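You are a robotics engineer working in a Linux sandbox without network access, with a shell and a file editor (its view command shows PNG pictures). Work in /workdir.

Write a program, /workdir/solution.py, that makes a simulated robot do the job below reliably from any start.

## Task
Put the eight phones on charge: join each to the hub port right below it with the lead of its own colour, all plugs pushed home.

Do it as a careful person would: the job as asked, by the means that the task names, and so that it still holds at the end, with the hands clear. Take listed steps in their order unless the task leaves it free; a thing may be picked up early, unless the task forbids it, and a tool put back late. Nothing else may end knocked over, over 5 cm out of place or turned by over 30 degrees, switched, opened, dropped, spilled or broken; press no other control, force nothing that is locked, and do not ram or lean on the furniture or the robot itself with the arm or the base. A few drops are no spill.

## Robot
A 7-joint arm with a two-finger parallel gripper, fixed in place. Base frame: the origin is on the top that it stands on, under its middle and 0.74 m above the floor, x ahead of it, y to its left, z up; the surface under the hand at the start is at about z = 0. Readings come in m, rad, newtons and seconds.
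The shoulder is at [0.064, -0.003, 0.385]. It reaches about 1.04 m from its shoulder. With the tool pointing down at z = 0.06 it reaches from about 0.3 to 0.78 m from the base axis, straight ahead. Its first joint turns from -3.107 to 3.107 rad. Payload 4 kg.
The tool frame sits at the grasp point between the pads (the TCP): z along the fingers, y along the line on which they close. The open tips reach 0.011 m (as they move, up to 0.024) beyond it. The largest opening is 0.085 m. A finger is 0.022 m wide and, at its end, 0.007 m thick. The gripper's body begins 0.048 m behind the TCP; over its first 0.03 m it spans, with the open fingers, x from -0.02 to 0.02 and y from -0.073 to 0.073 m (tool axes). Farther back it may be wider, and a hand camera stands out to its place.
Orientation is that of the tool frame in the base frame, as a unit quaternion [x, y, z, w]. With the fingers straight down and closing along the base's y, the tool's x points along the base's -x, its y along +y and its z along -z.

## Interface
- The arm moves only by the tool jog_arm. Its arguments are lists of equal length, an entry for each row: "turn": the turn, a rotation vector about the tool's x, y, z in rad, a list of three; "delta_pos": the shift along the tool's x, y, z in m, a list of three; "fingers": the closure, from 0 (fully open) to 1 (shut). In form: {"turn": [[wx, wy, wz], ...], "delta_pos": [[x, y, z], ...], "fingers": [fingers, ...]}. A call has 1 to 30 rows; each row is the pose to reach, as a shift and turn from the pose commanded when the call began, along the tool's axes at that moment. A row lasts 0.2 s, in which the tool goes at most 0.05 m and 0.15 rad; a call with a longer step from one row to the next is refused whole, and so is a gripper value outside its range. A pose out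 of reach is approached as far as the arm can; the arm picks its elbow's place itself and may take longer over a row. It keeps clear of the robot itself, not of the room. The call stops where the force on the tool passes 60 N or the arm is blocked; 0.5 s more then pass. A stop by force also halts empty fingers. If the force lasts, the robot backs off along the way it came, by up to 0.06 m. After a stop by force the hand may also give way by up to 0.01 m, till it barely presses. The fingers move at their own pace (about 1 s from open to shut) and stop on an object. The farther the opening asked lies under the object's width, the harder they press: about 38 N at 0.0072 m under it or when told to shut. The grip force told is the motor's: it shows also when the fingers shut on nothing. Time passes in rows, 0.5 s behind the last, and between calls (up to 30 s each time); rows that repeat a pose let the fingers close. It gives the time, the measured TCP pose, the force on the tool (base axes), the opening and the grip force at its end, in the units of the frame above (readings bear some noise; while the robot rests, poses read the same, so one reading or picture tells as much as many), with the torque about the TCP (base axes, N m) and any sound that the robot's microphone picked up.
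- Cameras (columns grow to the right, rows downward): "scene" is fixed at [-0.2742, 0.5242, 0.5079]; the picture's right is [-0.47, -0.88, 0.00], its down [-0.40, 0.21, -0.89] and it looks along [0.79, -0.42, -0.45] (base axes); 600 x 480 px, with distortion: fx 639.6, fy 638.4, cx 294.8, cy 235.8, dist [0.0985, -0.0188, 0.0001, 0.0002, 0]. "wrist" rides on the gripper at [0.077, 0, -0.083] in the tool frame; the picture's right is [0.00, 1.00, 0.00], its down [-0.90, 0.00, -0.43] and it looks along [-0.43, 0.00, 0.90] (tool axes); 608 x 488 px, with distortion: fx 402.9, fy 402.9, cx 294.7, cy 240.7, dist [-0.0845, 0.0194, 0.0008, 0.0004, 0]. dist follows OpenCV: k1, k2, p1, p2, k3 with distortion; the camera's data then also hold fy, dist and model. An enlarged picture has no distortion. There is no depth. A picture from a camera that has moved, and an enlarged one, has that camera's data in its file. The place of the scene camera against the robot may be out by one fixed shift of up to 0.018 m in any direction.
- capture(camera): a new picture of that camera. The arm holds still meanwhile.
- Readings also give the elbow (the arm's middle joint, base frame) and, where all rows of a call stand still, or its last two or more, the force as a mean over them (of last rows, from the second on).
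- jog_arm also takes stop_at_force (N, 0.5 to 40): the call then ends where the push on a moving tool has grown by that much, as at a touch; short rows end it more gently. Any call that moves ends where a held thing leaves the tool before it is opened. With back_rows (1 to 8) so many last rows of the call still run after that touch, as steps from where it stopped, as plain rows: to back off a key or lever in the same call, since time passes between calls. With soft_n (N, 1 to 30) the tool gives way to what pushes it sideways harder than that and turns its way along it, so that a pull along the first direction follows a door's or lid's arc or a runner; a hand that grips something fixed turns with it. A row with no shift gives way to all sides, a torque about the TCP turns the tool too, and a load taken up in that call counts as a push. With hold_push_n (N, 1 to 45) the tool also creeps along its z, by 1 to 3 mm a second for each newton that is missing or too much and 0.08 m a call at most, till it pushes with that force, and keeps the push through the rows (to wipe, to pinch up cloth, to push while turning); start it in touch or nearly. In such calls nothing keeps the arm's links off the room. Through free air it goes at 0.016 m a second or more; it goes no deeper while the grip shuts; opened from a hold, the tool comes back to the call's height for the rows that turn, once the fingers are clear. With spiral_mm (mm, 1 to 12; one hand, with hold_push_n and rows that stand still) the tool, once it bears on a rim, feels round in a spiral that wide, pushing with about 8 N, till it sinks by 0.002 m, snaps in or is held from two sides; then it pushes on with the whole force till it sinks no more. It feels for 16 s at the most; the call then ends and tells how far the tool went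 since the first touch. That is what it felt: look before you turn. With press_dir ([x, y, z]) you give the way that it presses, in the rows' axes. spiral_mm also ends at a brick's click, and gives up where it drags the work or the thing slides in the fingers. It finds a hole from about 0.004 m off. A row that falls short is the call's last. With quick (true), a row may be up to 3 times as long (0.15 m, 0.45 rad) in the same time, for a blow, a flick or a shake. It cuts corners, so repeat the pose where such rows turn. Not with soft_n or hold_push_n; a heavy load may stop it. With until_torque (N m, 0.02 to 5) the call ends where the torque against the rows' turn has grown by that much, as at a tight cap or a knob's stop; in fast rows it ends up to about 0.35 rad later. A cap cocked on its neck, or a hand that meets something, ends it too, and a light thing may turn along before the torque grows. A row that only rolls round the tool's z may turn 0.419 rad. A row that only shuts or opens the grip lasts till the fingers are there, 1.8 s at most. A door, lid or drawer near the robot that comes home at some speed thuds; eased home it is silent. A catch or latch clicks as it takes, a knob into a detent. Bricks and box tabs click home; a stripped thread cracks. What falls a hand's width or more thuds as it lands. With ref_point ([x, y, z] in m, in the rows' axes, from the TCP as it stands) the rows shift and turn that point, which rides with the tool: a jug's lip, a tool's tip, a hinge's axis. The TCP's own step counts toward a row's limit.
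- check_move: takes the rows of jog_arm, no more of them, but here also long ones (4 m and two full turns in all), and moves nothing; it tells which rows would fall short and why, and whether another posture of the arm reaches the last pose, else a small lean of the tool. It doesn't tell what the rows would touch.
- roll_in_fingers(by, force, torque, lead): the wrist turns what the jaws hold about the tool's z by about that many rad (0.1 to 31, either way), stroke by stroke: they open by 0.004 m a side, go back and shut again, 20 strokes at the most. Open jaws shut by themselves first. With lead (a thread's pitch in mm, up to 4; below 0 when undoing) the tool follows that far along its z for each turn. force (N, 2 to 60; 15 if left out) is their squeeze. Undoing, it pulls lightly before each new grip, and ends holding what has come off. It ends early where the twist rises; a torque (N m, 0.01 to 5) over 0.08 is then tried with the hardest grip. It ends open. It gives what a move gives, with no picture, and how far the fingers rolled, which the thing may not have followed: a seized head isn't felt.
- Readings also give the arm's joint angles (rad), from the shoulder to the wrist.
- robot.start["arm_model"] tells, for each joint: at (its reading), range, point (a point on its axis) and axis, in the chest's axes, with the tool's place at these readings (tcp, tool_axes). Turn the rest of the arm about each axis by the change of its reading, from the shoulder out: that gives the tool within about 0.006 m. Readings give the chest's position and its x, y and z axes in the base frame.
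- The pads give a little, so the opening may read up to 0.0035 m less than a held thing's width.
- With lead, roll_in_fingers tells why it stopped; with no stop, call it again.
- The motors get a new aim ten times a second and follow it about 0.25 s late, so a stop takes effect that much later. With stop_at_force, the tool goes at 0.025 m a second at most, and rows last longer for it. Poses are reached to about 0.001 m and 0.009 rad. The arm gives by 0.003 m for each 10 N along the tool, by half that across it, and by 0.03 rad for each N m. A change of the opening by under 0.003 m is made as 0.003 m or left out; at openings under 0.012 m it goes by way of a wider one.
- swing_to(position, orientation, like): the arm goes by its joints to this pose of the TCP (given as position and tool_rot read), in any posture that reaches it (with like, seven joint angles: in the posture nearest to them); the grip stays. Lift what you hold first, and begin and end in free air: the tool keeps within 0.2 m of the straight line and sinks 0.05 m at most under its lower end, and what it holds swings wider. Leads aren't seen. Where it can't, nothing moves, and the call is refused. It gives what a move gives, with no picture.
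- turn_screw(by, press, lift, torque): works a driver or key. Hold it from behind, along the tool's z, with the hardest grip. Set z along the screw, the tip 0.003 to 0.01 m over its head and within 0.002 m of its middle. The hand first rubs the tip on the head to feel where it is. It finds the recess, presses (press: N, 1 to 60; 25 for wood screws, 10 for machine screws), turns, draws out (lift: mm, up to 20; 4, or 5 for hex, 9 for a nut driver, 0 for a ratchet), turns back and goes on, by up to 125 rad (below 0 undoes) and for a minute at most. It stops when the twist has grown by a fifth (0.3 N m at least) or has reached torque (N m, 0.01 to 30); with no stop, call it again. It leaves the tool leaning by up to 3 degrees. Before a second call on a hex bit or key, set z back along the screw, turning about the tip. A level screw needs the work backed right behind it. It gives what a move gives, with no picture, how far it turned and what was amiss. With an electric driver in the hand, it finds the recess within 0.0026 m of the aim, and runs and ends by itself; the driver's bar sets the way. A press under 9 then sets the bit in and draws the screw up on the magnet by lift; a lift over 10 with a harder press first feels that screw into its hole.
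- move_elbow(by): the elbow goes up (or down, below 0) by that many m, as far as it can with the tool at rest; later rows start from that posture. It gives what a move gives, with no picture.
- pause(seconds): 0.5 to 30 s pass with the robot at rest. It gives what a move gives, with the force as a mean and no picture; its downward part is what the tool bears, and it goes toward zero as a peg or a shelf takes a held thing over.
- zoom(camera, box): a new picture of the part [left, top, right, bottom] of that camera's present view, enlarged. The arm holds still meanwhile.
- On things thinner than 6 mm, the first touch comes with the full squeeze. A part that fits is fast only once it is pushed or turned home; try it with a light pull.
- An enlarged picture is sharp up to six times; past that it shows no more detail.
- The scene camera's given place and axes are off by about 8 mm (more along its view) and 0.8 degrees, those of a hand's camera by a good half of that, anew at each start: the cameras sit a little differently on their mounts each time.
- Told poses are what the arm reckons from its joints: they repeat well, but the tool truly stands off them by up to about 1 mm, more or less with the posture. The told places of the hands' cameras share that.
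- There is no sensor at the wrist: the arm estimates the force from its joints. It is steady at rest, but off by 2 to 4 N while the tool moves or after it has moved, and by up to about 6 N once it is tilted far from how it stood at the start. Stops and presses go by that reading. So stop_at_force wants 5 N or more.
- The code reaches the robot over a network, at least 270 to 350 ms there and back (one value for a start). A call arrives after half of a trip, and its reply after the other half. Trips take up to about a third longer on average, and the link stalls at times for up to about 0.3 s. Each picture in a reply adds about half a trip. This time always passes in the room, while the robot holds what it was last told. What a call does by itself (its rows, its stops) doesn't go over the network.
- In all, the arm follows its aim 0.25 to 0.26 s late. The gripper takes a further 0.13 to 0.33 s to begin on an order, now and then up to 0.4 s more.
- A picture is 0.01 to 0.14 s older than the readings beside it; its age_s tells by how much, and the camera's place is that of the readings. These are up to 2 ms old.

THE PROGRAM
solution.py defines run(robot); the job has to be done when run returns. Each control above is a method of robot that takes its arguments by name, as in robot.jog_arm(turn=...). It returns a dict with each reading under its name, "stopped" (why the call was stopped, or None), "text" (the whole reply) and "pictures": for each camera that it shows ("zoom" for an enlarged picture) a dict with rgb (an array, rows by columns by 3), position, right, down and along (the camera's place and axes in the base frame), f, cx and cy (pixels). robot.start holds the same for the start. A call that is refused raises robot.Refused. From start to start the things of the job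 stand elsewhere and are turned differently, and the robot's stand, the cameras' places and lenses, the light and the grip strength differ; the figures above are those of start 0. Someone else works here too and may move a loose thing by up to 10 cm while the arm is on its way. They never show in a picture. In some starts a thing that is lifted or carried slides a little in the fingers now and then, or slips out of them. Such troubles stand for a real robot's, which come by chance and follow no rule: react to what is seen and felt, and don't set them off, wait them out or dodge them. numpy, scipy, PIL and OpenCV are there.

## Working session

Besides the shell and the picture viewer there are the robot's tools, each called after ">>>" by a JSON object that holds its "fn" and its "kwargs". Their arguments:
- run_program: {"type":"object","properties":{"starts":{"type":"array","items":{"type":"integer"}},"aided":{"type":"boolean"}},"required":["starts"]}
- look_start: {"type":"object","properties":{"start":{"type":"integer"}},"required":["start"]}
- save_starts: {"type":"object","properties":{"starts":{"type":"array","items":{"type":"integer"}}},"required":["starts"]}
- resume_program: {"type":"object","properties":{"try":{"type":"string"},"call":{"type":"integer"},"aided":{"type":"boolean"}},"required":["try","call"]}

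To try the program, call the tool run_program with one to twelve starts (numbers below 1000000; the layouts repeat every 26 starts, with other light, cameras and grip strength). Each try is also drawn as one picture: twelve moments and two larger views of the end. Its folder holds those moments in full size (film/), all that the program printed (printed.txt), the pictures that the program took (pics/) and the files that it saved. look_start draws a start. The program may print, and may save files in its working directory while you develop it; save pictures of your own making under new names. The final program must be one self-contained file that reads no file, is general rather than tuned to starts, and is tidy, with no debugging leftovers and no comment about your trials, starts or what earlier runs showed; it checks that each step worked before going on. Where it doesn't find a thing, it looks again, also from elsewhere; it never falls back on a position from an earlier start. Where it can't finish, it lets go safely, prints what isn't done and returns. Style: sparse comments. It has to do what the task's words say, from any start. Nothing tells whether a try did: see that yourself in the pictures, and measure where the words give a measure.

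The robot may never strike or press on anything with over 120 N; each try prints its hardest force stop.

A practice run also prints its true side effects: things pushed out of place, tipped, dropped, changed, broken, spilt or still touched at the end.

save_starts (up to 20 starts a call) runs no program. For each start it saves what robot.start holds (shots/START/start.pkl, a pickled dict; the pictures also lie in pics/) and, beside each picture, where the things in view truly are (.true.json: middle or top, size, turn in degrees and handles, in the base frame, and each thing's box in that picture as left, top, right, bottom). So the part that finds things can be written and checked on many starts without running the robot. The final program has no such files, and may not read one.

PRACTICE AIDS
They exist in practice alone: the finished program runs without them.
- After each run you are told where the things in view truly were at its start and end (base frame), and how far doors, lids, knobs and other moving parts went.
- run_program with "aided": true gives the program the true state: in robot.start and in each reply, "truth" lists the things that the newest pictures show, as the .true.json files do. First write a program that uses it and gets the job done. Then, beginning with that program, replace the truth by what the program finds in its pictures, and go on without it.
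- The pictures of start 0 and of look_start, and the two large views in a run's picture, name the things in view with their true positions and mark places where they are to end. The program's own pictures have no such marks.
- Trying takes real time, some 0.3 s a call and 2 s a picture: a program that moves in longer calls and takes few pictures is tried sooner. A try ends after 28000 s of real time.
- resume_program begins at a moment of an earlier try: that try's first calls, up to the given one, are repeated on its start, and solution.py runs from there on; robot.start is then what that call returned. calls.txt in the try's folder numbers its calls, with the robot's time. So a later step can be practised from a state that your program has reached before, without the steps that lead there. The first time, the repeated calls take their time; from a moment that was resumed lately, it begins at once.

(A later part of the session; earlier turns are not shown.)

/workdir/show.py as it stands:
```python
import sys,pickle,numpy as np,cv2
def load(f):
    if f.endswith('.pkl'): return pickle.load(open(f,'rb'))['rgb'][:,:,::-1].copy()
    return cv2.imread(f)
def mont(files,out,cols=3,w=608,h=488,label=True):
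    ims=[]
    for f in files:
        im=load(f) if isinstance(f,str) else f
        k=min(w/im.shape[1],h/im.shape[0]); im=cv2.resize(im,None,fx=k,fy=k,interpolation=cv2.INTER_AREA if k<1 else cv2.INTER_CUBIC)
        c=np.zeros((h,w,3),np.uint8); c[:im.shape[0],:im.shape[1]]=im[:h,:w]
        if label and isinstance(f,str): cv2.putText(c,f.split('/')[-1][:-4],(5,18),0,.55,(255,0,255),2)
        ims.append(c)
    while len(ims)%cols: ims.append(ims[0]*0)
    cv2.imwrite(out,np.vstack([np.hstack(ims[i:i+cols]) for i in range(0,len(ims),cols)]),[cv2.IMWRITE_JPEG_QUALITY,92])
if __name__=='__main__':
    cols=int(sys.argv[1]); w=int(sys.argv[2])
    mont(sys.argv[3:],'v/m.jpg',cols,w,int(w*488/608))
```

```bash
cd /workdir && cat src/c_leads.py
```

```text
# Finding plugs and cables

Kind = namedtuple('Kind', 'name width height nose nose_width nose_height')
WIDE = Kind('wide', 0.016, 0.008, 0.0095, 0.012, 0.0045)
SMALL = Kind('small', 0.012, 0.007, 0.007, 0.0083, 0.0025)
CORD = Kind('cable', 0.004, 0.004, 0.0, 0.0, 0.0)
Plug = namedtuple('Plug', 'kind centre yaw pitch colour score', defaults=(0.0, 0.0, None, 0.0))
Lead = namedtuple('Lead', 'plugs cable points radii shown')
BODY = 0.022
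CABLE = 0.216
CABLE_STEP = 0.004


def heading(yaw):
    return np.stack([-np.sin(yaw), np.cos(yaw), np.zeros_like(yaw)], -1)


def tail(plug):
    return plug.centre - (BODY / 2 + 0.006) * heading(plug.yaw)


def best_of(plugs):
    return max(plugs.values(), key=lambda plug: plug.score)


def shade_distance(image, colour, darkest, lightest):
    """Distance of each pixel from the colour, seen in any light between two factors."""
    factor = np.clip((image * colour).sum(-1) / ((colour * colour).sum(-1) + 1), darkest, lightest)
    return np.linalg.norm(image - factor[..., None] * colour, axis=-1)


class Palette:
    """The phones' colours, each in every strength of light and sheen."""

    def __init__(self, colours):
        colours = np.array(colours) * [0.96, 1.0, 1.08]
        light = colours[colours.min(1).argmax()]
        self.table = np.zeros((PORTS, 64, 64, 64), np.float32)
        gain, sheen = np.mgrid[0.8:3.0:150j, 0:1:40j].reshape(2, -1, 1)
        for k, colour in enumerate(colours):
            shades = np.minimum(gain * colour + sheen * np.minimum(0.3 * gain, 0.6) * light, 255)
            shades = shades[shades.min(1) < 256 * (colour.min() / light.min()) ** 0.25]
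            elsewhere = np.ones((64, 64, 64), bool)
            elsewhere[tuple((shades // 4).astype(int).T)] = False
            self.table[k] = 4 * ndimage.distance_transform_edt(elsewhere)

    def gap(self, image, k=slice(None)):
        red, green, blue = np.moveaxis(np.asarray(image).astype(int) // 4, -1, 0)
        return self.table[k, red, green, blue]

    def likeness(self, image, k, ground):
        """Near 1 where a pixel has the k-th colour rather than that of the ground."""
        unmixed = np.clip(image + 0.3 * (image - ground), 0, 255)
        gap = np.minimum(self.gap(image, k), self.gap(unmixed, k) + 2) + 4
        contrast = shade_distance(image, ground, 0.55, 1.1)
        return contrast ** 3 / (contrast ** 3 + (1.5 * gap) ** 3 + 20 ** 3) / (1 + (gap / 30) ** 4)


def plug_templates(kind, yaws, lean, offsets):
    """Weights for the top's own colour and for that colour in shade, at each yaw.

    The offsets lie in the plane of the plug's top; lean is how far its foot appears shifted.
    """
    cos, sin = np.cos(yaws, dtype=np.float32)[:, None], np.sin(yaws, dtype=np.float32)[:, None]
    u, v = (cos * offsets[0] + sin * offsets[1]), (cos * offsets[1] - sin * offsets[0])
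    du, dv = (cos * float(lean[0]) + sin * float(lean[1])) / 2, (cos * float(lean[1]) - sin * float(lean[0])) / 2
    half, end = kind.width / 2, BODY / 2
    off_top = np.maximum(np.abs(u) - half, np.abs(v) - end)
    across, along = np.abs(u - du), v - dv
    off_body = np.maximum(across - half - np.abs(du), np.abs(along) - end - np.abs(dv))
    off_nose = np.maximum(across - kind.nose_width / 2, np.abs(along - end - kind.nose / 2) - kind.nose / 2)
    off_tail = np.maximum(across - 0.002, np.abs(along + end + 0.007) - 0.007)

    def within(distance):
        return np.clip(0.5 - distance / 0.001, 0, 1)

    def share(weight):
        return weight / (weight.sum(1, keepdims=True) + 1e-6)

    nose = within(off_nose + 0.0005) * within(0.0005 - off_top)
    tail = within(off_tail + 0.0005) * within(-off_body)
    around = (within(np.minimum(off_body - 0.003, off_tail - 0.005)) * within(-off_body)
              * within(0.001 - off_nose) * within(0.0015 - off_tail))
    beyond = within(np.maximum(across - 0.003, np.abs(along - end - kind.nose - 0.003) - 0.002))
    return (0.45 * share(within(off_top)) - 0.2 * share(nose),
            0.35 * share(within(off_body)) + 0.2 * share(tail) - 0.8 * share(around) - 0.1 * share(beyond))


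def fit_plugs(view, palette, seed, floor=0.0):
    """The best fit of each kind of plug to the patch of even colour at the seed."""
    res, half, reach = 0.001, 28, 7
    yaws = np.arange(-np.pi, np.pi, np.pi / 24)
    size, top = 2 * (half + reach) + 1, np.array([seed[0], seed[1], floor + 0.0075])
    patch = view.sample(grid(top - (half + reach) * res * (X + Y), res * X, res * Y, size, size))
    core = slice(half + reach - 2, half + reach + 3)
    colour = np.median(patch[core, core], (0, 1))
    ground = np.median(patch[::2, ::2], (0, 1))
    gaps = palette.gap(colour)
    if gaps.min() > 25:
        return {}
    shaded = palette.likeness(patch, gaps.argmin(), ground)
    own = shaded / (1 + (shade_distance(patch, colour, 0.88, 1.12) / (12 + 0.06 * colour.max())) ** 4)
    if shaded[core, core].mean() < 0.35:
        return {}
    windows = [np.lib.stride_tricks.sliding_window_view(layer, (2 * half + 1,) * 2)
               .reshape((2 * reach + 1) ** 2, -1).astype(np.float32) for layer in (own, shaded)]
    offsets = (np.indices((2 * half + 1,) * 2).reshape(2, -1)[::-1] - half).astype(np.float32) * res
    sight = top - view.origin
    fits = {}
    for kind in (WIDE, SMALL):
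        weights = plug_templates(kind, yaws, sight * kind.height / sight[2], offsets)
        score = (windows[0] @ weights[0].T + windows[1] @ weights[1].T) / shaded[core, core].mean()
        place, turn = np.unravel_index(score.argmax(), score.shape)
        shift = (np.array(divmod(place, 2 * reach + 1)) - reach)[::-1] * res
        centre = np.append(top[:2] + shift, floor + kind.height / 2)
        plug = fit_outline(view, Plug(kind, centre, float(yaws[turn]), colour=colour))
        fits[kind] = plug._replace(score=(plug.score + float(score.max())) / 2)
    return fits


def plug_edges(kind, eye):
    """Points on a plug's outline as seen from the eye, and their outward directions; plug axes."""
    half, end, top = kind.width / 2 - 0.0003, BODY / 2, kind.height / 2
    nose, tip, thin = kind.nose_width / 2, end + kind.nose, kind.height / 4
    edges = [([1.5e-3 - half, end, top if eye[1] < end else thin], X, kind.width - 0.003, Y, 6),
             ([1.5e-3 - nose, tip, thin if eye[1] < tip else -thin], X, kind.nose_width - 0.003, Y, 4)]
    for side in (-1, 1):
        level = 1 if side * eye[0] < half else -1
        edges += [([side * half, 0.002 - end, level * top], Y, BODY - 0.004, side * X, 8),
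                  ([side * nose, end + 0.003, level * thin], Y, kind.nose - 0.0045, side * X, 3),
                  ([side * 0.0038, 0.0008 - end, top if eye[1] > -end else -top], side * X, half - 0.005, -Y, 2),
                  ([side * 0.002, -end - 0.009, 0], Y, 0.004, side * X, 2)]
    return np.array([[start + t * along, outward] for start, along, length, outward, count in edges
                     for t in np.linspace(0, length, count)]).transpose(1, 0, 2)


def edge_profiles(view, points, outward, steps):
    """How sharply the colour changes along each outward line, against the sharpest change nearby."""
    lines = view.sample(points[:, None] + steps[:, None] * outward[:, None])
    slope = np.linalg.norm(ndimage.gaussian_filter1d(lines, 2, axis=1, order=1, mode='nearest'), axis=2)
    return slope / (ndimage.maximum_filter1d(slope, 17, axis=1) + 1.5)


def fit_outline(view, plug):
    """Move a plug in its own plane until its outline lies on the picture's edges."""
    steps = np.linspace(-0.006, 0.006, 49)
    for reach, swing in ((0.003, 0.15), (0.001, 0.04)):
        axes = turn_z(plug.yaw)
        points, outward = plug_edges(plug.kind, (view.origin - plug.centre) @ axes)
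        profiles = edge_profiles(view, plug.centre + points @ axes.T, outward @ axes.T, steps)
        moves = np.mgrid[-1:1:13j, -1:1:13j, -1:1:11j].reshape(3, -1).T * [reach, reach, swing]
        shifts = moves @ [outward[:, 0], outward[:, 1], np.cross(points, outward)[:, 2]]
        where = np.stack(np.broadcast_arrays((shifts - steps[0]) / 0.00025, np.arange(len(points))), -1)
        score = read(profiles, where).mean(1)
        move = moves[score.argmax()]
        plug = plug._replace(centre=plug.centre + axes[:, :2] @ move[:2], yaw=float(wrap(plug.yaw + move[2])))
    return plug._replace(score=float(score.max()))


class TableMap:
    """The table from above, pieced together from the views with least glare and slant."""

    RES = 0.001

    def __init__(self, views, palette, low=(-0.16, -0.5), high=(0.64, 0.0)):
        self.views, self.palette, self.low = views, palette, np.array(low)
        self.shape = columns, rows = np.round((np.array(high) - low) / self.RES).astype(int)
        coarse = grid([*(self.low + 1.5 * self.RES), 0.003], 4 * self.RES * X, 4 * self.RES * Y,
                      columns // 4, rows // 4)
        size = (4 * (columns // 4), 4 * (rows // 4))
        self.rgb = np.zeros((size[1], size[0], 3), np.float32)
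        self.ground = self.rgb.copy()
        self.source = np.full(size[::-1], -1)
        least = np.full(size[::-1], 50.0)
        for i, view in enumerate(views):
            rgb = read(view.rgb, cv2.resize(view.project(coarse), size))
            small = cv2.resize(rgb, coarse.shape[1::-1], interpolation=cv2.INTER_AREA)
            ground = cv2.medianBlur(small.astype(np.uint8), 15).astype(np.float32)
            clear = view.clear(coarse).astype(np.uint8)
            sight = coarse - view.origin
            slant = np.linalg.norm(sight, axis=-1) ** 2 / view.origin[2]
            glare = np.log(cv2.GaussianBlur(small.min(2), (0, 0), 4, sigmaY=2.5) + 20)
            border = np.maximum(1 - cv2.distanceTransform(clear, cv2.DIST_L2, 3) / 7, 0)
            cost = cv2.resize(np.log(slant) + 3 * glare + 2 * border + 100 * (1.0 - clear), size)
            better = cost < least
            least[better], self.source[better] = cost[better], i
            self.rgb[better], self.ground[better] = rgb[better], cv2.resize(ground, size)[better]
        self.seen = self.source >= 0

    def pixels(self, points):
        return (np.asarray(points)[..., :2] - self.low) / self.RES

    def candidates(self):
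        mean = cv2.blur(self.rgb, (8, 8))
        spread = np.sqrt(np.maximum(cv2.blur(self.rgb ** 2, (8, 8)) - mean ** 2, 0).sum(2))
        contrast = shade_distance(mean, self.ground, 0.7, 1.15)
        strength = cv2.GaussianBlur(contrast / (spread + 6), (0, 0), 1.5) * self.seen
        seeds = np.argwhere((strength == cv2.dilate(strength, np.ones((11, 11)))) & (strength > 0.9)
                            & (contrast > 15))
        fits = [fit_plugs(self.views[self.source[row, column]], self.palette,
                          self.low + self.RES * np.array([column, row]))
                for row, column in sorted(seeds, key=lambda seed: -strength[tuple(seed)])[:120]]
        found = []
        for fit in sorted(filter(None, fits), key=lambda fit: -best_of(fit).score):
            if all(np.linalg.norm(best_of(fit).centre - best_of(other).centre) > 0.011 for other in found):
                found.append(fit)
        return found

    def leads(self):
        """The plugs and the cable of each phone's colour, as far as they show."""
        fits = self.candidates()
        slots = [(k, kind) for k in range(PORTS) for kind in (WIDE, SMALL)]
        merit = np.zeros((len(slots), len(fits) + len(slots)))
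        for j, fit in enumerate(fits):
            gaps = self.palette.gap(fit[WIDE].colour)
            merit[:, j] = [fit[kind].score - 0.52 - 0.005 * gaps[k] - 0.015 * (gaps[k] - gaps.min())
                           for k, kind in slots]
        plugs = {}
        for i, j in zip(*linear_sum_assignment(merit, maximize=True)):
            if merit[i, j] > 0:
                plugs.setdefault(slots[i][0], {})[slots[i][1]] = fits[j][slots[i][1]]
        return {k: self.trace(k, pair) for k, pair in plugs.items()}

    def wood(self):
        colour = np.median(self.ground[::4, ::4][self.seen[::4, ::4]], 0)
        step = np.log(self.ground + 25) - np.log(colour + 25)
        level = step.mean(2)
        return self.seen & (np.linalg.norm(step - level[..., None], axis=2) < 0.2) & (level > -0.7)

    def trace(self, k, plugs):
        """Follow the cable from the better plug; a plug that it does not reach is dropped."""
        likeness = cv2.GaussianBlur(self.palette.likeness(self.rgb, k, self.ground), (0, 0), 1.0)
        image = cv2.morphologyEx(likeness, cv2.MORPH_TOPHAT, np.ones((9, 9)))
        first, *others = sorted(plugs.values(), key=lambda plug: -plug.score)
        turns = np.linspace(-0.42, 0.42, 13)
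        paths = (tail(first) + np.outer(np.linspace(-0.002, 0.002, 5), heading(first.yaw + np.pi / 2)))[:, None]
        yaw, gain = np.full(5, first.yaw + np.pi), np.zeros(5)
        for _ in range(round(CABLE / CABLE_STEP)):
            yaws = yaw[:, None] + turns
            ahead = paths[:, -1:] + CABLE_STEP * heading(yaws)
            gains = (gain[:, None] + read(image, self.pixels(ahead)) - 2.5 * turns ** 2).ravel()
            order = np.argsort(-gains)[:2500]
            cells = np.round(ahead.reshape(-1, 3)[order] / 0.002) @ [1e6, 1e3, 0]
            cells += np.round(yaws.ravel()[order] / 0.2)
            keep = order[np.sort(np.unique(cells, return_index=True)[1])[:500]]
            paths = np.concatenate([paths[keep // len(turns)], ahead.reshape(-1, 1, 3)[keep]], 1)
            yaw, gain = yaws.ravel()[keep], gains[keep]
        for other in others:
            gain = gain - 400 * np.minimum(np.linalg.norm(paths[:, -1] - tail(other), axis=1), 0.03)
        cable = paths[gain.argmax()]
        plugs = {plug.kind: plug for plug in [first] + others
                 if plug is first or plug.score > 0.66 or np.linalg.norm(cable[-1] - tail(plug)) < 0.02}
        cable = cable if first.kind is WIDE else cable[::-1]
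        bodies = [plug.centre + np.outer(np.arange(-3, 5) * 0.004, heading(plug.yaw)) for plug in plugs.values()]
        points = np.vstack([cable] + bodies)
        radii = np.repeat([0.002] + [kind.width / 2 for kind in plugs], [len(cable)] + [8] * len(plugs))
        return Lead(plugs, cable, points[:, :2], radii, read(likeness, self.pixels(points)))


def find_plug(view, palette, k, kind, near, radius):
    """The plug of the k-th colour and of that kind on the table near a place, or None."""
    found = []
    for fit in TableMap([view], palette, near[:2] - radius - 0.04, near[:2] + radius + 0.04).candidates():
        plug, gaps = fit[kind], palette.gap(fit[kind].colour)
        distance = np.linalg.norm((plug.centre - near)[:2])
        if distance < radius and plug.centre[1] < -0.012 and gaps[k] < gaps.min() + 6 and plug.score > 0.56:
            found.append(plug._replace(score=2 * plug.score - best_of(fit).score - distance / 2))
    return max(found, key=lambda plug: plug.score, default=None)


def find_shift(view, palette, k, cable):
    """How far a traced cable now lies from its trace, or None if it is no longer about there."""
    points = cable[view.clear(cable)] * [1, 1, 0] + 0.002 * Z
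    if len(points) < 10:
        return None
    shifts = grid([-0.006, -0.006, 0], 0.001 * X, 0.001 * Y, 13, 13).reshape(-1, 3)
    colours = view.sample(points + shifts[:, None])
    score = palette.likeness(colours, k, np.median(colours, (0, 1))).mean(1)
    note('shift', score.max(), np.median(score))
    return shifts[score.argmax()] if score.max() > np.median(score) + 0.15 else None


def plug_axes(plug):
    return Rotation.from_euler('ZX', [plug.yaw, -plug.pitch]).as_matrix()


def silhouette(kind, eye):
    """Points on a plug's silhouette, and their outward directions across the line of sight."""
    edges = [([0, -BODY / 2 - back, 0], Y, side * X, 0.003 - 0.09 * back)
             for side in (-1, 1) for back in (0.005, 0.0065, 0.008)]
    for middle, size, radius in (
            (np.zeros(3), [kind.width, BODY, kind.height], 0.001),
            ((BODY + kind.nose) / 2 * Y, [kind.nose_width, kind.nose, kind.nose_height], 0.0)):
        half = np.array(size) / 2
        for signs in np.ndindex(3, 3, 3):
            signs = np.array(signs) - 1
            if np.abs(signs).sum() == 2 and (signs * (eye - middle) > half).sum() == 1:
                along = 1.0 - np.abs(signs)
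                reach = half @ along - 0.001
                edges += [(middle + signs * (half - radius) + t * along, along, signs, radius)
                          for t in np.linspace(-reach, reach, int(reach / 0.0009) + 1)]
    points, along, side, radius = map(np.array, zip(*edges))
    outward = np.cross(along, eye - points)
    outward *= np.sign((outward * side).sum(1))[:, None] / np.linalg.norm(outward, axis=1)[:, None]
    behind_boot = (np.abs(points[:, 1] + BODY / 2) < 0.002) & (np.abs(points[:, 0]) < 0.004)
    behind_body = np.abs(points[:, 1] - BODY / 2 - 0.0012) < 0.0015
    shown = ~(behind_boot | behind_body)
    return (points + radius[:, None] * outward)[shown], outward[shown]


def fit_pose(views, plug, spread):
    """Fit a plug's place and attitude to its silhouette in several views.

    The spread is the doubt in its place and in its turns, both along the plug's own axes.
    """
    random = np.random.default_rng(0)
    centre, axes, spread = plug.centre, plug_axes(plug), np.array(spread)
    steps = np.linspace(-0.01, 0.01, 201)
    for shrink, blur in ((1, 6), (0.6, 5), (0.4, 4), (0.25, 3), (0.12, 2), (0.06, 1.5), (0.03, 1.5)):
        profiles, levers = [], []
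        for view in views:
            points, outward = silhouette(plug.kind, (view.origin - centre) @ axes)
            lines = view.sample(centre + (points[:, None] + steps[:, None] * outward[:, None]) @ axes.T)
            slope = np.linalg.norm(ndimage.gaussian_filter1d(np.sqrt(lines), 1.8, axis=1, order=1), axis=2)
            slope = slope / (slope + 0.06 + 0.3 * ndimage.maximum_filter1d(slope, 31, axis=1))
            profiles.append(ndimage.gaussian_filter1d(slope, blur, axis=1))
            levers.append(np.hstack([outward, np.cross(points, outward)]))
        profiles, levers = np.vstack(profiles), np.vstack(levers)
        move, width = np.zeros(6), spread * shrink
        for _ in range(3):
            moves = move + width * random.standard_normal((3000, 6))
            shifts = (moves @ levers.T - steps[0]) / 0.0001
            score = read(profiles, np.stack(np.broadcast_arrays(shifts, np.arange(len(levers))), -1)).mean(1)
            best = moves[np.argsort(score)[-40:]]
            move, width = best.mean(0), best.std(0)
        centre, axes = centre + axes @ move[:3], axes @ Rotation.from_rotvec(move[3:]).as_matrix()
    yaw, lift, roll = Rotation.from_matrix(axes).as_euler('ZXY')
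    note(DBG.update(axes=axes, roll=roll))
    return plug._replace(centre=centre, yaw=float(yaw), pitch=-float(lift), score=float(score.max()))
```

```bash
cd /workdir && cat src/d_hand.py src/e_job.py src/dev.py
```

```text
# Taking, laying down and plugging in

ASIDE = 0.015
SLACK = 0.007
TILTS = np.arange(-0.5, 0.66, 0.05)


def seat(kind, port):
    return Plug(kind, port - BODY / 2 * Y)


def grip_point(plug, tilt):
    """Where the TCP stands when the very tips of the pads hold the plug by its sides."""
    tip = [0, 0.004 * np.sin(tilt) - 0.003, 0.001 + FINGER_HALF * abs(np.sin(tilt)) - plug.kind.height / 2]
    return plug.centre + turn_z(plug.yaw) @ (tip - TIP_SHUT * tool_axes(0, tilt)[:, 2])


def meets_hub(plug, tilt):
    """Whether the hand would touch the hub or the rack while it grips the plug."""
    half = plug.kind.width / 2 + SLACK / 2
    outline = np.array([[x * depth, y * width, z] for x in (-1, 1) for y in (-1, 1) for depth, width, z in (
        (0.011, half + 0.008, 0.024), (0.011, half + 0.012, 0.004), (0.012, half + 0.018, -0.012),
        (0.015, half + 0.036, -0.025), (0.02, 0.06, -0.048), (0.035, 0.068, -0.08))])
    _, y, z = (grip_point(plug, tilt) + outline @ tool_axes(plug.yaw, tilt).T).T
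    return bool((((y > -0.001) & (z < 0.056)) | ((y > 0.0535) & (z < 0.1))).any())


def strain(arm, plug, tilt):
    return arm.stretch(grip_point(plug, tilt), tool_axes(plug.yaw, tilt))


def can_hold(arm, plug, tilt):
    return strain(arm, plug, tilt) < -0.003 and not meets_hub(plug, tilt)


def best_tilt(arm, *plugs):
    """The most comfortable tilt at which the hand can hold every one of these, or None."""
    return min((tilt for tilt in TILTS if all(can_hold(arm, plug, tilt) for plug in plugs)), default=None,
               key=lambda tilt: abs(tilt - 0.15) + 8 * max(0, *(strain(arm, plug, tilt) + 0.025 for plug in plugs)))


class Hand:
    def __init__(self, arm, palette):
        self.arm, self.palette = arm, palette
        self.held, self.tilt = None, 0.0

    def pose(self, centre, yaw=0.0):
        """The tool's pose that puts the held thing there."""
        return grip_point(Plug(self.held, centre, yaw), self.tilt), self.arm.wound(yaw, centre), self.tilt

    def rise(self, height, **options):
        arm = self.arm
        if arm.aim[2] < height - 0.005:
            arm.travel((np.append(arm.aim[:2], height), arm.yaw, arm.tilt), **options)

    def hover(self, plug, tilt):
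        """Stand over a plug, so that the camera sees it from behind."""
        arm = self.arm
        yaw = arm.wound(plug.yaw, plug.centre)
        spot = plug.centre + 0.11 * Z + (0.018 - 0.07 * tilt) * heading(yaw)
        if np.linalg.norm((arm.aim - spot)[:2]) > 0.06 or abs(arm.yaw - yaw) > 0.6:
            self.rise(0.15)
            arm.travel((spot + 0.04 * Z, yaw, tilt), (spot, yaw, tilt))
        else:
            arm.travel((spot, yaw, tilt))

    def take(self, k, plug, goals=(), drift=0.008):
        """Look closely at a plug or cable on the table and grip it, with a tilt that suits the goals."""
        arm = self.arm
        arm.set_opening(0.04)
        for _ in range(3):
            tilt = best_tilt(arm, plug, *goals)
            if tilt is None:
                raise Setback('out of reach')
            self.hover(plug, tilt)
            seen = find_plug(arm.look(), self.palette, k, plug.kind, plug.centre, drift + 0.004)
            note('close', plug.kind.name, plug.centre, plug.yaw, tilt, seen and (seen.centre - plug.centre, round(seen.yaw, 2), round(seen.score, 2)), check(arm, k, seen))
            if seen is None:
                raise Setback('no longer there')
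            settled = np.linalg.norm(seen.centre - plug.centre) < 0.008 and abs(wrap(seen.yaw - plug.yaw)) < 0.3
            plug, tilt = seen, best_tilt(arm, seen, *goals)
            if settled and tilt is not None:
                return self.grip(plug, tilt)
        raise Setback('not at rest')

    def take_cord(self, k, cord, cable, tilt):
        self.arm.set_opening(0.04)
        self.hover(cord, tilt)
        shift = find_shift(self.arm.look(), self.palette, k, cable)
        if shift is None:
            raise Setback('no longer there')
        return self.grip(cord._replace(centre=cord.centre + shift), tilt)

    def grip(self, plug, tilt):
        arm = self.arm
        point, yaw = grip_point(plug, tilt), arm.wound(plug.yaw, plug.centre)
        arm.set_opening(max(plug.kind.width + SLACK, 0.013))
        arm.travel((point + 0.06 * Z, yaw, tilt), (point + 0.018 * Z, yaw, tilt), step=0.02)
        arm.travel((point, yaw, tilt), step=0.005, stop_at_force=12)
        if np.linalg.norm(arm.position - point) > 0.003:
            raise Setback('the hand did not get there')
        arm.set_opening(0)
        arm.move(arm.aim, hold=3, loaded=True)
        note('grip', plug.kind.name, arm.width, arm.force, (arm.position - point) * 1000, np.round(arm.reading['joint angles'], 1))
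        if arm.width < 0.001 and plug.kind is not CORD:
            raise Setback('nothing in the fingers')
        self.held, self.tilt = plug.kind, tilt
        return plug

    def holds_squarely(self):
        return abs(self.arm.width - self.held.width) < 0.0012

    def release(self):
        arm = self.arm
        self.held = None
        arm.set_opening(max(arm.width + SLACK, 0.013))
        arm.move(arm.aim, hold=3, loaded=True)
        arm.resync()
        arm.travel((arm.aim + 0.03 * Z, arm.yaw, arm.tilt),
                   (np.append(arm.aim[:2], max(arm.aim[2] + 0.04, 0.13)), arm.yaw, arm.tilt), step=0.02)

    def carry(self, centre, yaw):
        """Bring a hanging lead to a place, keeping well back from the hub on the way."""
        arm = self.arm
        goal, yaw, tilt = self.pose(centre, yaw)
        back = [np.array([x, min(y, -0.13), z]) for x, y, z in (arm.aim, goal)]
        arm.travel((back[0], arm.yaw, tilt), (back[1], yaw, tilt), (goal, yaw, tilt), step=0.03)

    def lay_at_hub(self, port):
        """Let the lead hang from its wide plug, then lay it down as a U on the way to the port."""
        front = port - 0.035 * Y
        self.rise(0.27, step=0.025)
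        self.carry(front + [ASIDE, 0, 0.22], 0.0)
        path = ([ASIDE, 0, 0.16], [ASIDE, -0.03, 0.14], [ASIDE, -0.11, 0.07], [ASIDE, -0.09, 0.02], [0, 0, 0])
        self.arm.travel(*[self.pose(front + point) for point in path], step=0.015)

    def move_by_bend(self, cord, ends, spot):
        """Peel a lead off the table toward its ends, and lay it down with its bend at the spot."""
        toward = ends - cord.centre[:2]
        self.arm.travel(*[self.pose(np.append(cord.centre[:2] + share * toward, height), cord.yaw)
                          for share, height in ((0, 0.02), (0.15, 0.06), (0.6, 0.115), (0.8, 0.18))], step=0.02)
        yaw = spot.yaw + np.pi / 2
        self.carry(spot.out([0, 0.12, 0.18]), yaw)
        path = ([0, 0.12, 0.14], [0, 0.08, 0.115], [0, 0.02, 0.06], [0, 0, 0.02])
        self.arm.travel(*[self.pose(spot.out(point), yaw) for point in path], step=0.015)
        self.set_down()

    def set_down(self):
        arm = self.arm
        height = grip_point(Plug(self.held, self.held.height / 2 * Z), self.tilt)[2] + 0.001
        arm.move(np.append(arm.aim[:2], height), step=0.006, stop_at_force=8, loaded=True)
        self.release()

    def push(self, home):
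        """Push the held plug straight at its port. Returns how far from home it has stopped."""
        arm = self.arm
        start = home - (self.held.nose + 0.003) * Y
        arm.travel((start, 0.0, self.tilt), step=0.006, hold=1)
        arm.travel((start, 0.0, self.tilt), hold=1)
        note('before', check(arm, None, Plug(self.held, arm.position - grip_point(Plug(self.held, np.zeros(3)), self.tilt)), look=True))
        rest, snapped = arm.force, False
        for depth in (-0.002, 0.002, 0.0055, 0.009, 0.012, 0.015):
            if not arm.move(home + depth * Y, step=0.003, hold=1, loaded=True):
                raise Setback(arm.reading['stopped'])
            snapped |= 'snap' in arm.reading['text']
            push, short = (rest - arm.force)[1], (home - arm.position)[1]
            note('  push', depth, round(push, 1), round(short * 1000, 1), snapped)
            if push > (15 if snapped or short > self.held.nose - 0.002 else 22):
                break
        arm.move(arm.aim + (arm.force - rest) * [0.0003, 0.0005, 0.0003], hold=1, loaded=True)
        return snapped

    def insert(self, port):
        """Plug in the held plug; after a miss, feel for the port above and below."""
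        home = grip_point(seat(self.held, port), self.tilt)
        for offset in (0.0, 0.0025, -0.0025):
            if self.push(home + offset * Z):
                return True
            self.arm.move(home + offset * Z - (self.held.nose + 0.006) * Y, step=0.004, loaded=True)
        return False


# The job

SCANS = (
    [(x, y, 0.25) for x, y in ((0.12, -0.37), (0.06, -0.22), (0.24, -0.22), (0.42, -0.22), (0.37, -0.37))],
    [(x, y, 0.19) for y, way in ((-0.4, -1), (-0.27, 1), (-0.14, -1)) for x in (0.02, 0.17, 0.32, 0.47)[::way]],
)


def in_zone(points, k):
    """Which points lie where the k-th lead is laid while it is plugged in."""
    return (np.abs(points[..., 0] - k * PITCH - 0.04) < 0.07) & (points[..., 1] > -0.185)


def touching(one, other):
    gaps = np.linalg.norm(one.points[:, None] - other.points, axis=2) - one.radii[:, None] - other.radii
    return np.nonzero(gaps < -0.001)


def covers(one, other):
    mine, theirs = touching(one, other)
    return len(mine) > 0 and one.shown[mine].mean() > other.shown[theirs].mean()


def finger_room(plug, leads):
    """The room left between the opened fingers and whatever lies beside the plug or cable."""
    points = np.vstack([lead.points for lead in leads.values()])
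    radii = np.concatenate([lead.radii for lead in leads.values()])
    across, along = np.abs((points - plug.centre[:2]) @ turn_z(plug.yaw)[:2, :2] + [0, 0.003]).T
    beside = across > 0.004
    outer = max(plug.kind.width + SLACK, 0.013) / 2 + FINGER_THICK
    gaps = np.hypot(np.maximum(across - outer, 0), np.maximum(along - FINGER_HALF, 0)) - radii
    return gaps[beside].min()


def turned_over(lead):
    """Whether the cable bends to the wrong side on its way from the wide plug to the small one."""
    steps = np.diff(lead.cable, axis=0)
    return wrap(np.diff(np.arctan2(steps[:, 1], steps[:, 0]))).sum() < -0.5


def cord_at(lead, index):
    way = lead.cable[index - 2] - lead.cable[index + 2]
    return Plug(CORD, np.append(lead.cable[index, :2], 0.002), np.arctan2(-way[0], way[1]))


class Job:
    def __init__(self, arm):
        self.arm = arm
        phone_ports, colours = survey(arm)
        self.ports = {WIDE: port_places(0)[:PORTS], SMALL: phone_ports}
        self.palette = Palette(colours)
        self.hand = Hand(arm, self.palette)
        self.seated = set()

    def scan(self):
        """Map the table, from more places if a loose lead does not show whole."""
        arm = self.arm
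        loose = [k for k in range(PORTS) if not {(k, WIDE), (k, SMALL)} & self.seated]
        self.hand.rise(0.22)
        arm.set_opening(OPENING)
        views, leads = [], {}
        for places in SCANS:
            for place in places:
                if not views:
                    arm.swing(place, 0.0, 0.15)
                arm.travel((place, 0.0, 0.15))
                views.append(arm.look())
            table = TableMap(views, self.palette)
            for k, lead in table.leads().items():
                if k in loose and (k not in leads or len(leads[k].plugs) < max(len(lead.plugs), 2)):
                    leads[k] = lead
            note('scan', {k: len(lead.plugs) for k, lead in leads.items()}, picture(table, leads))
            if all(k in leads and len(leads[k].plugs) == 2 for k in loose):
                break
        return table, leads

    def free_spot(self, k, now, table, leads, tilt):
        """Where the k-th lead can wait for its turn: a frame at its bend, on bare table and in reach."""
        taken = (~table.wood()).astype(np.uint8)
        for j, lead in leads.items():
            for pixel, radius in zip(table.pixels(lead.points), lead.radii):
                if j != k:
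                    cv2.circle(taken, pixel.astype(int), int(radius / table.RES) + 2, 1, -1)
        room = cv2.distanceTransform(1 - taken, cv2.DIST_L2, 3) * table.RES
        shape = grid([-0.032, 0, 0], 0.016 * X, 0.014 * Y, 5, 11).reshape(-1, 3)
        spots = []
        for yaw in (0.0, np.pi / 2):
            for bend in grid([0.06, -0.43, 0], 0.02 * X, 0.02 * Y, 23, 11).reshape(-1, 3):
                spot = Frame(bend, yaw)
                points = spot.out(shape)
                crowding = np.maximum(1 - read(room, table.pixels(points)) / 0.025, 0) ** 2
                in_the_way = sum(in_zone(points, j).any() for j in range(now, k + 1))
                spots.append((crowding.mean() + in_the_way + 0.01 * yaw + 0.02 * abs(bend[0] - 0.25), spot))
        goal = seat(WIDE, self.ports[WIDE][k])
        for _, spot in sorted(spots, key=lambda s: s[0]):
            if (can_hold(self.arm, Plug(CORD, spot.origin + 0.002 * Z, spot.yaw + np.pi / 2), tilt)
                    and best_tilt(self.arm, Plug(WIDE, spot.out([-0.02, 0.12, 0.004]), spot.yaw), goal) is not None):
                return spot
        raise Setback('no room to put it aside')

    def park(self, k, now, table, leads):
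        """Take a lead by its cable, as near to the middle as there is room, and lay it aside."""
        lead = leads[k]
        middle = len(lead.cable) // 2
        cords = [(abs(i) + 4000 * max(0.003 - finger_room(cord, leads), 0), cord) for i in range(-20, 21)
                 for cord in [cord_at(lead, middle + i)] if best_tilt(self.arm, cord) is not None]
        if not cords:
            raise Setback('out of reach')
        cord = min(cords, key=lambda c: c[0])[1]
        tilt = best_tilt(self.arm, cord)
        spot = self.free_spot(k, now, table, leads, tilt)
        note('park', k, min(c[0] for c in cords), spot.origin, spot.yaw)
        cord = self.hand.take_cord(k, cord, lead.cable, tilt)
        self.hand.move_by_bend(cord, lead.cable[[0, -1], :2].mean(0), spot)

    def start_lead(self, k):
        """Clear the way for the k-th lead, or else plug it into the hub."""
        table, leads = self.scan()
        if k not in leads:
            raise Setback('its lead is not to be seen')
        first = next((j for j in leads if j != k and in_zone(leads[j].points, k).any()), k)
        for _ in leads:
            first = next((j for j in leads if j != first and covers(leads[j], leads[first])), first)
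        plug, goal = leads[k].plugs.get(WIDE), seat(WIDE, self.ports[WIDE][k])
        if (first != k or plug is None or turned_over(leads[k]) or finger_room(plug, leads) < 0.001
                or best_tilt(self.arm, plug, goal) is None):
            return self.park(first, k, table, leads)
        self.hand.take(k, plug, [goal])
        self.hand.lay_at_hub(self.ports[WIDE][k])
        self.plug_in(k)

    def plug_in(self, k):
        """Insert the held plug; if it will not go in, put it down in front of the hub."""
        hand, kind = self.hand, self.hand.held
        if hand.holds_squarely() and hand.insert(self.ports[kind][k]):
            self.seated.add((k, kind))
            return hand.release()
        place = np.array([k * PITCH + (0.045 if kind is SMALL else 0), -0.055, 0.025])
        self.arm.travel(hand.pose(np.append(place[:2], self.ports[kind][k][2])), hand.pose(place), step=0.015)
        hand.set_down()
        raise Setback('the plug did not go in')

    def plug_from_table(self, k, kind):
        """Find a plug that lies in front of the hub, and bring it to its port."""
        arm, hand = self.arm, self.hand
        near = np.array([k * PITCH + 0.04, -0.07, 0.0])
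        arm.set_opening(OPENING)
        for offset, yaw in (([0, -0.04, 0.15], 0.0), ([0.03, -0.1, 0.17], 0.2), ([-0.03, 0.0, 0.14], -0.2)):
            arm.travel((near + offset, yaw, 0.1))
            plug = find_plug(arm.look(), self.palette, k, kind, near, 0.11)
            if plug:
                break
        else:
            raise Setback('its plug is not to be seen')
        goal = seat(kind, self.ports[kind][k])
        plug = hand.take(k, plug, [goal], drift=0.03)
        front = goal.centre - 0.03 * Y + 0.003 * Z
        arm.travel(hand.pose(plug.centre + 0.025 * Z - 0.005 * Y, plug.yaw),
                   hand.pose(np.append(plug.centre[:2] - [0.01, 0.005], front[2]), plug.yaw / 2),
                   hand.pose(front), step=0.015)
        self.plug_in(k)

    def connect(self, k):
        for _ in range(7):
            try:
                if (k, WIDE) not in self.seated:
                    self.start_lead(k)
                elif (k, SMALL) not in self.seated:
                    self.plug_from_table(k, SMALL)
                else:
                    return
            except Setback as setback:
                note('SETBACK', k, setback)
                self.hand.release()


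def run(robot):
    arm = Arm(robot)
    job = Job(arm)
    for k in range(PORTS):
        note('=== port', k, arm.reading['clock'])
        job.connect(k)
        arm.set_opening(OPENING)
        arm.travel(([k * PITCH, 0.0, 0.16], 0.0, 0.3))
        arm.look()
    job.hand.rise(0.25)
    print(sorted((k, kind.name) for k, kind in job.seated if kind is SMALL))


import pickle, time, traceback
np.set_printoptions(precision=4, suppress=True, linewidth=200)
_LOG = []
def note(*a):
    if not _LOG: _LOG.append(open('log.txt', 'w'))
    print('[%d|%d]' % (Spy.calls, Spy.pics), *[('%.4f' % x if isinstance(x, (float, np.floating)) else x) for x in a], file=_LOG[0], flush=True)
class Spy:
    calls = 0; pics = 0; truth = None
    def __init__(s, robot): s._r = robot; s.start = robot.start; s.Refused = robot.Refused
    def __getattr__(s, name):
        def call(**kw):
            o = getattr(s._r, name)(**kw); Spy.calls += 1
            if o.get('truth'): Spy.truth = o['truth']
            if o.get('stopped') or 'heard' in o['text']: note('  !', name, o.get('stopped'), [l for l in o['text'].split('\n') if 'heard' in l])
            return o
        return call
def keep(arm, view, tag=''):
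    Spy.pics += 1
    p = dict(view.picture); p['png'] = cv2.imencode('.jpg', p.pop('rgb')[:, :, ::-1], [cv2.IMWRITE_JPEG_QUALITY, 97, cv2.IMWRITE_JPEG_SAMPLING_FACTOR, cv2.IMWRITE_JPEG_SAMPLING_FACTOR_444])[1]
    p.update(frame=(arm.frame.origin, arm.frame.yaw), mount=arm.mount_error, truth=Spy.truth, width=arm.width)
    pickle.dump(p, open('p%03d.pkl' % Spy.pics, 'wb')); return view
_look = Arm.look
Arm.look = lambda s, *a, **k: keep(s, _look(s, *a, **k))
NAMES = 'red yellow blue white green purple orange black'.split()
def check(arm, k, plug, look=False):
    """error of a plug estimate against the truth, plug axes, mm"""
    if look: arm.look()
    if plug is None or not Spy.truth or plug.kind is CORD: return ''
    ts = [t for t in Spy.truth if t['name'].startswith(plug.kind.name) and (k is None or NAMES[k] in t['name'])]
    if not ts: return 'no truth'
    t = min(ts, key=lambda t: np.linalg.norm(arm.frame.into(t['centre']) - plug.centre))
    yaw = wrap(np.radians(t['yaw']) - arm.frame.yaw)
    if np.linalg.norm(arm.frame.into(t['centre']) - plug.centre) > 0.04: return 'no truth'
    e = (arm.frame.into(t['centre']) - plug.centre) @ turn_z(plug.yaw) - (0.001 * Y if plug.kind is WIDE else 0)
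    return 'TRUE%s dyaw %.0f tilt %s' % (np.round(e * 1000, 1), np.degrees(wrap(yaw - plug.yaw)), t['tilt'])
def picture(tm, leads, k=1.0):
    im = np.clip(tm.rgb, 0, 255).astype(np.uint8)[:, :, ::-1].copy()
    px = lambda p: np.round((tm.pixels(p) + .5) * k).astype(np.int32)
    for l in leads.values():
        for q, v in zip(px(l.cable), l.shown): cv2.circle(im, tuple(q), 1, (255, 255, 0) if v > .4 else (255, 0, 255), -1)
        for p in l.plugs.values():
            R = turn_z(p.yaw); w = p.kind.width / 2
            cv2.polylines(im, [px(p.centre + np.array([[-w, -.011, 0], [w, -.011, 0], [w, .011, 0], [0, .02, 0], [-w, .011, 0]]) @ R.T)], True, (255, 0, 255) if p.kind is WIDE else (255, 255, 0), 1)
    im = im[::-1].copy()
    for j, l in leads.items():
        for p in l.plugs.values():
            q = px(p.centre); cv2.putText(im, '%s%.0f' % ('RYBWGPOK'[j], p.score * 100), (q[0] - 14, im.shape[0] - q[1] - int(22 * k)), 0, .4, (0, 0, 0), 1)
    cv2.imwrite('map%03d.jpg' % Spy.pics, im); return 'map%03d' % Spy.pics
```

```bash
cd /workdir; cat t9.py; cat dv.py; cat m5.py; ls runs | tail -12
```

```text
from dv import *
import dv,re
dv.note=lambda *a:0; DBG=dv.DBG={}
ims=[]; E=[]
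for s in (24,4,106):
    D='runs/028_start%d/'%s; pal=palette_of(D)
    for l in open(D+'log.txt'):
        if ' SET ' not in l: continue
        w=l.split(); n,k,kind=int(w[2]),int(w[3]),{'wide':WIDE,'small':SMALL}[w[4]]
        c=np.array([float(x) for x in re.findall(r'\((-?[\d.e-]+)\)',l)][:3])
        v0=V(D+'p%03d.pkl'%n); vs=[V(D+'p%03d.pkl'%(n+j)) for j in (2,4)]
        p=find_plug(v0,pal,k,kind,c,0.02)
        if p is None: print(s,n,'not found'); continue
        t0=time.time(); q=fit_pose(vs,p._replace(centre=p.centre+0.001*Z,pitch=0.08),[.0015,.003,.002,.15,.15,.08]); t0=time.time()-t0
        ts=[t for v in vs+[v0] for t in v.picture['truth'] if t['name']=='%s %s plug'%(kind.name,NAMES[k])]
        fr=Frame(*v0.picture['frame']); txt=''
        if ts:
            t=ts[0]; e=(q.centre+(0.001*plug_axes(q)[:,1] if kind is WIDE else 0)-fr.into(t['centre']))*1000
            e=np.r_[e,np.degrees(q.yaw)-t['yaw'],np.degrees(q.pitch)-(90-t['tilt'])]; E.append(e); txt=str(np.round(e,1))
        print(s,n,NAMES[k],kind.name,'%.2f %.2f'%(p.score,q.score),'z%.1f pitch %.1f roll %.0f'%(q.centre[2]*1000,np.degrees(q.pitch),np.degrees(DBG['roll'])),txt)
        for v in vs:
            im=bgr(v.rgb); pts,_=silhouette(kind,(v.origin-q.centre)@DBG['axes'])
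            for u in v.project(q.centre+pts@DBG['axes'].T): cv2.circle(im,tuple(np.round(u*8).astype(int)),14,(255,0,255),-1,cv2.LINE_AA,3)
            u=np.clip(v.project(q.centre).astype(int),150,[450,336]); ims.append(im[u[1]-150:u[1]+150,u[0]-120:u[0]+120])
E=np.array(E); print(E.mean(0),E.std(0),t0)
mont(ims[::3][:21],'v/m.jpg',7,240,300)
import pickle,glob,sys,numpy as np,cv2,time
from show import mont
np.set_printoptions(precision=4,suppress=True,linewidth=200)
for f in sorted(glob.glob('/workdir/src/[a-z]_*.py')): exec(compile(open(f).read(),f,'exec'))
def note(*a): print(*a)
def P(f):
    p=pickle.load(open(f,'rb'))
    if 'png' in p: p['rgb']=cv2.imdecode(p.pop('png'),1)[:,:,::-1].copy()
    return p
def V(f):
    p=P(f); return View(p,Frame(*p['frame']),p['mount'])
def bgr(im): return np.clip(im,0,255).astype(np.uint8)[:,:,::-1].copy()
SC=[]
NAMES='red yellow blue white green purple orange black'.split()
def palette_of(run):
    al=sorted(glob.glob(run+'/p0*.pkl'))[:40]
    i=[j for j,f in enumerate(al) if np.abs(pickle.load(open(f,'rb'))['mount']).max()>0][0]; last=P(al[i])
    return Palette(phone_colours([View(P(f),Frame(*last['frame']),last['mount']) for f in al[i-10:i]],port_places(np.zeros(3))[8:]))
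def draw(tm,leads,k=1.0):
    im=cv2.resize(bgr(tm.rgb),None,fx=k,fy=k)
    px=lambda p: np.round((tm.pixels(p)+.5)*k).astype(np.int32)
    for l in leads.values():
        for q,v in zip(px(l.cable),l.shown): cv2.circle(im,tuple(q),1,(255,255,0) if v>.4 else (255,0,255),-1)
        for p in l.plugs.values():
            R=turn_z(p.yaw); w=p.kind.width/2
            cv2.polylines(im,[px(p.centre+np.array([[-w,-.011,0],[w,-.011,0],[w,.011,0],[0,.02,0],[-w,.011,0]])@R.T)],True,(255,0,255) if p.kind is WIDE else (255,255,0),1)
    im=im[::-1].copy()
    for j,l in leads.items():
        for p in l.plugs.values():
            q=px(p.centre); cv2.putText(im,'%s%.0f'%('RYBWGPOK'[j],p.score*100),(q[0]-14,im.shape[0]-q[1]-int(22*k)),0,.4,(0,0,0),1)
    return im
def run(robot):
    arm = Arm(robot); job = Job(arm); hand = job.hand
    table, leads = job.scan(); last = [None]
    def views(k, plug, tag):
        arm.set_opening(0.04); hand.hover(plug, 0.15); v = arm.look(); n = Spy.pics
        for side in (-1, 1):
            arm.travel((plug.centre + 0.13 * Z + turn_z(plug.yaw) @ [side * 0.1, 0.0, 0], arm.yaw, 0.15)); v = arm.look()
            u, w = v.project(plug.centre); arm.look([int(u - 76), int(w - 61), int(u + 76), int(w + 61)])
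        note('SET', n, k, plug.kind.name, list(plug.centre), plug.yaw, tag)
    def lay(centre, yaw=0.0, aside=0.02):
        spot = Frame(centre * [1, 1, 0], yaw); hand.rise(0.27, step=0.025); hand.carry(spot.out([aside, 0, 0.25]), yaw)
        arm.travel(*[hand.pose(spot.out(p), yaw) for p in ([aside, 0, 0.192], [aside, -0.03, 0.172], [aside, -0.11, 0.102], [aside, -0.09, 0.052], [0, 0, 0.02])], step=0.015); hand.set_down()
    for k, x in ((3, 0.1), (7, 0.3), (1, 0.2), (0, 0.4)):
        try:
            plug = leads[k].plugs[WIDE]; views(k, plug, 'fresh')
            for rep in range(2):
                hand.take(k, plug, drift=0.02); c = np.array([x, -0.3, 0.004]); lay(c, 0.3 * rep)
                arm.set_opening(OPENING); arm.travel((c + [0.02, 0, 0.17], 0.0, 0.1)); v = arm.look()
                small = find_plug(v, job.palette, k, SMALL, c + [0.04, -0.03, 0], 0.1)
                if small and rep: views(k, small, 'laid')
                plug = Plug(WIDE, c, 0.3 * rep); views(k, plug, 'laid')
        except (Setback, KeyError, robot.Refused) as e:
            note('SETBACK', e); hand.release()
022_start0
023_start0
024_start0
025_start0
026_start0
027_start0
027_start1
027_start2
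027_start3
028_start106
028_start24
028_start4
```

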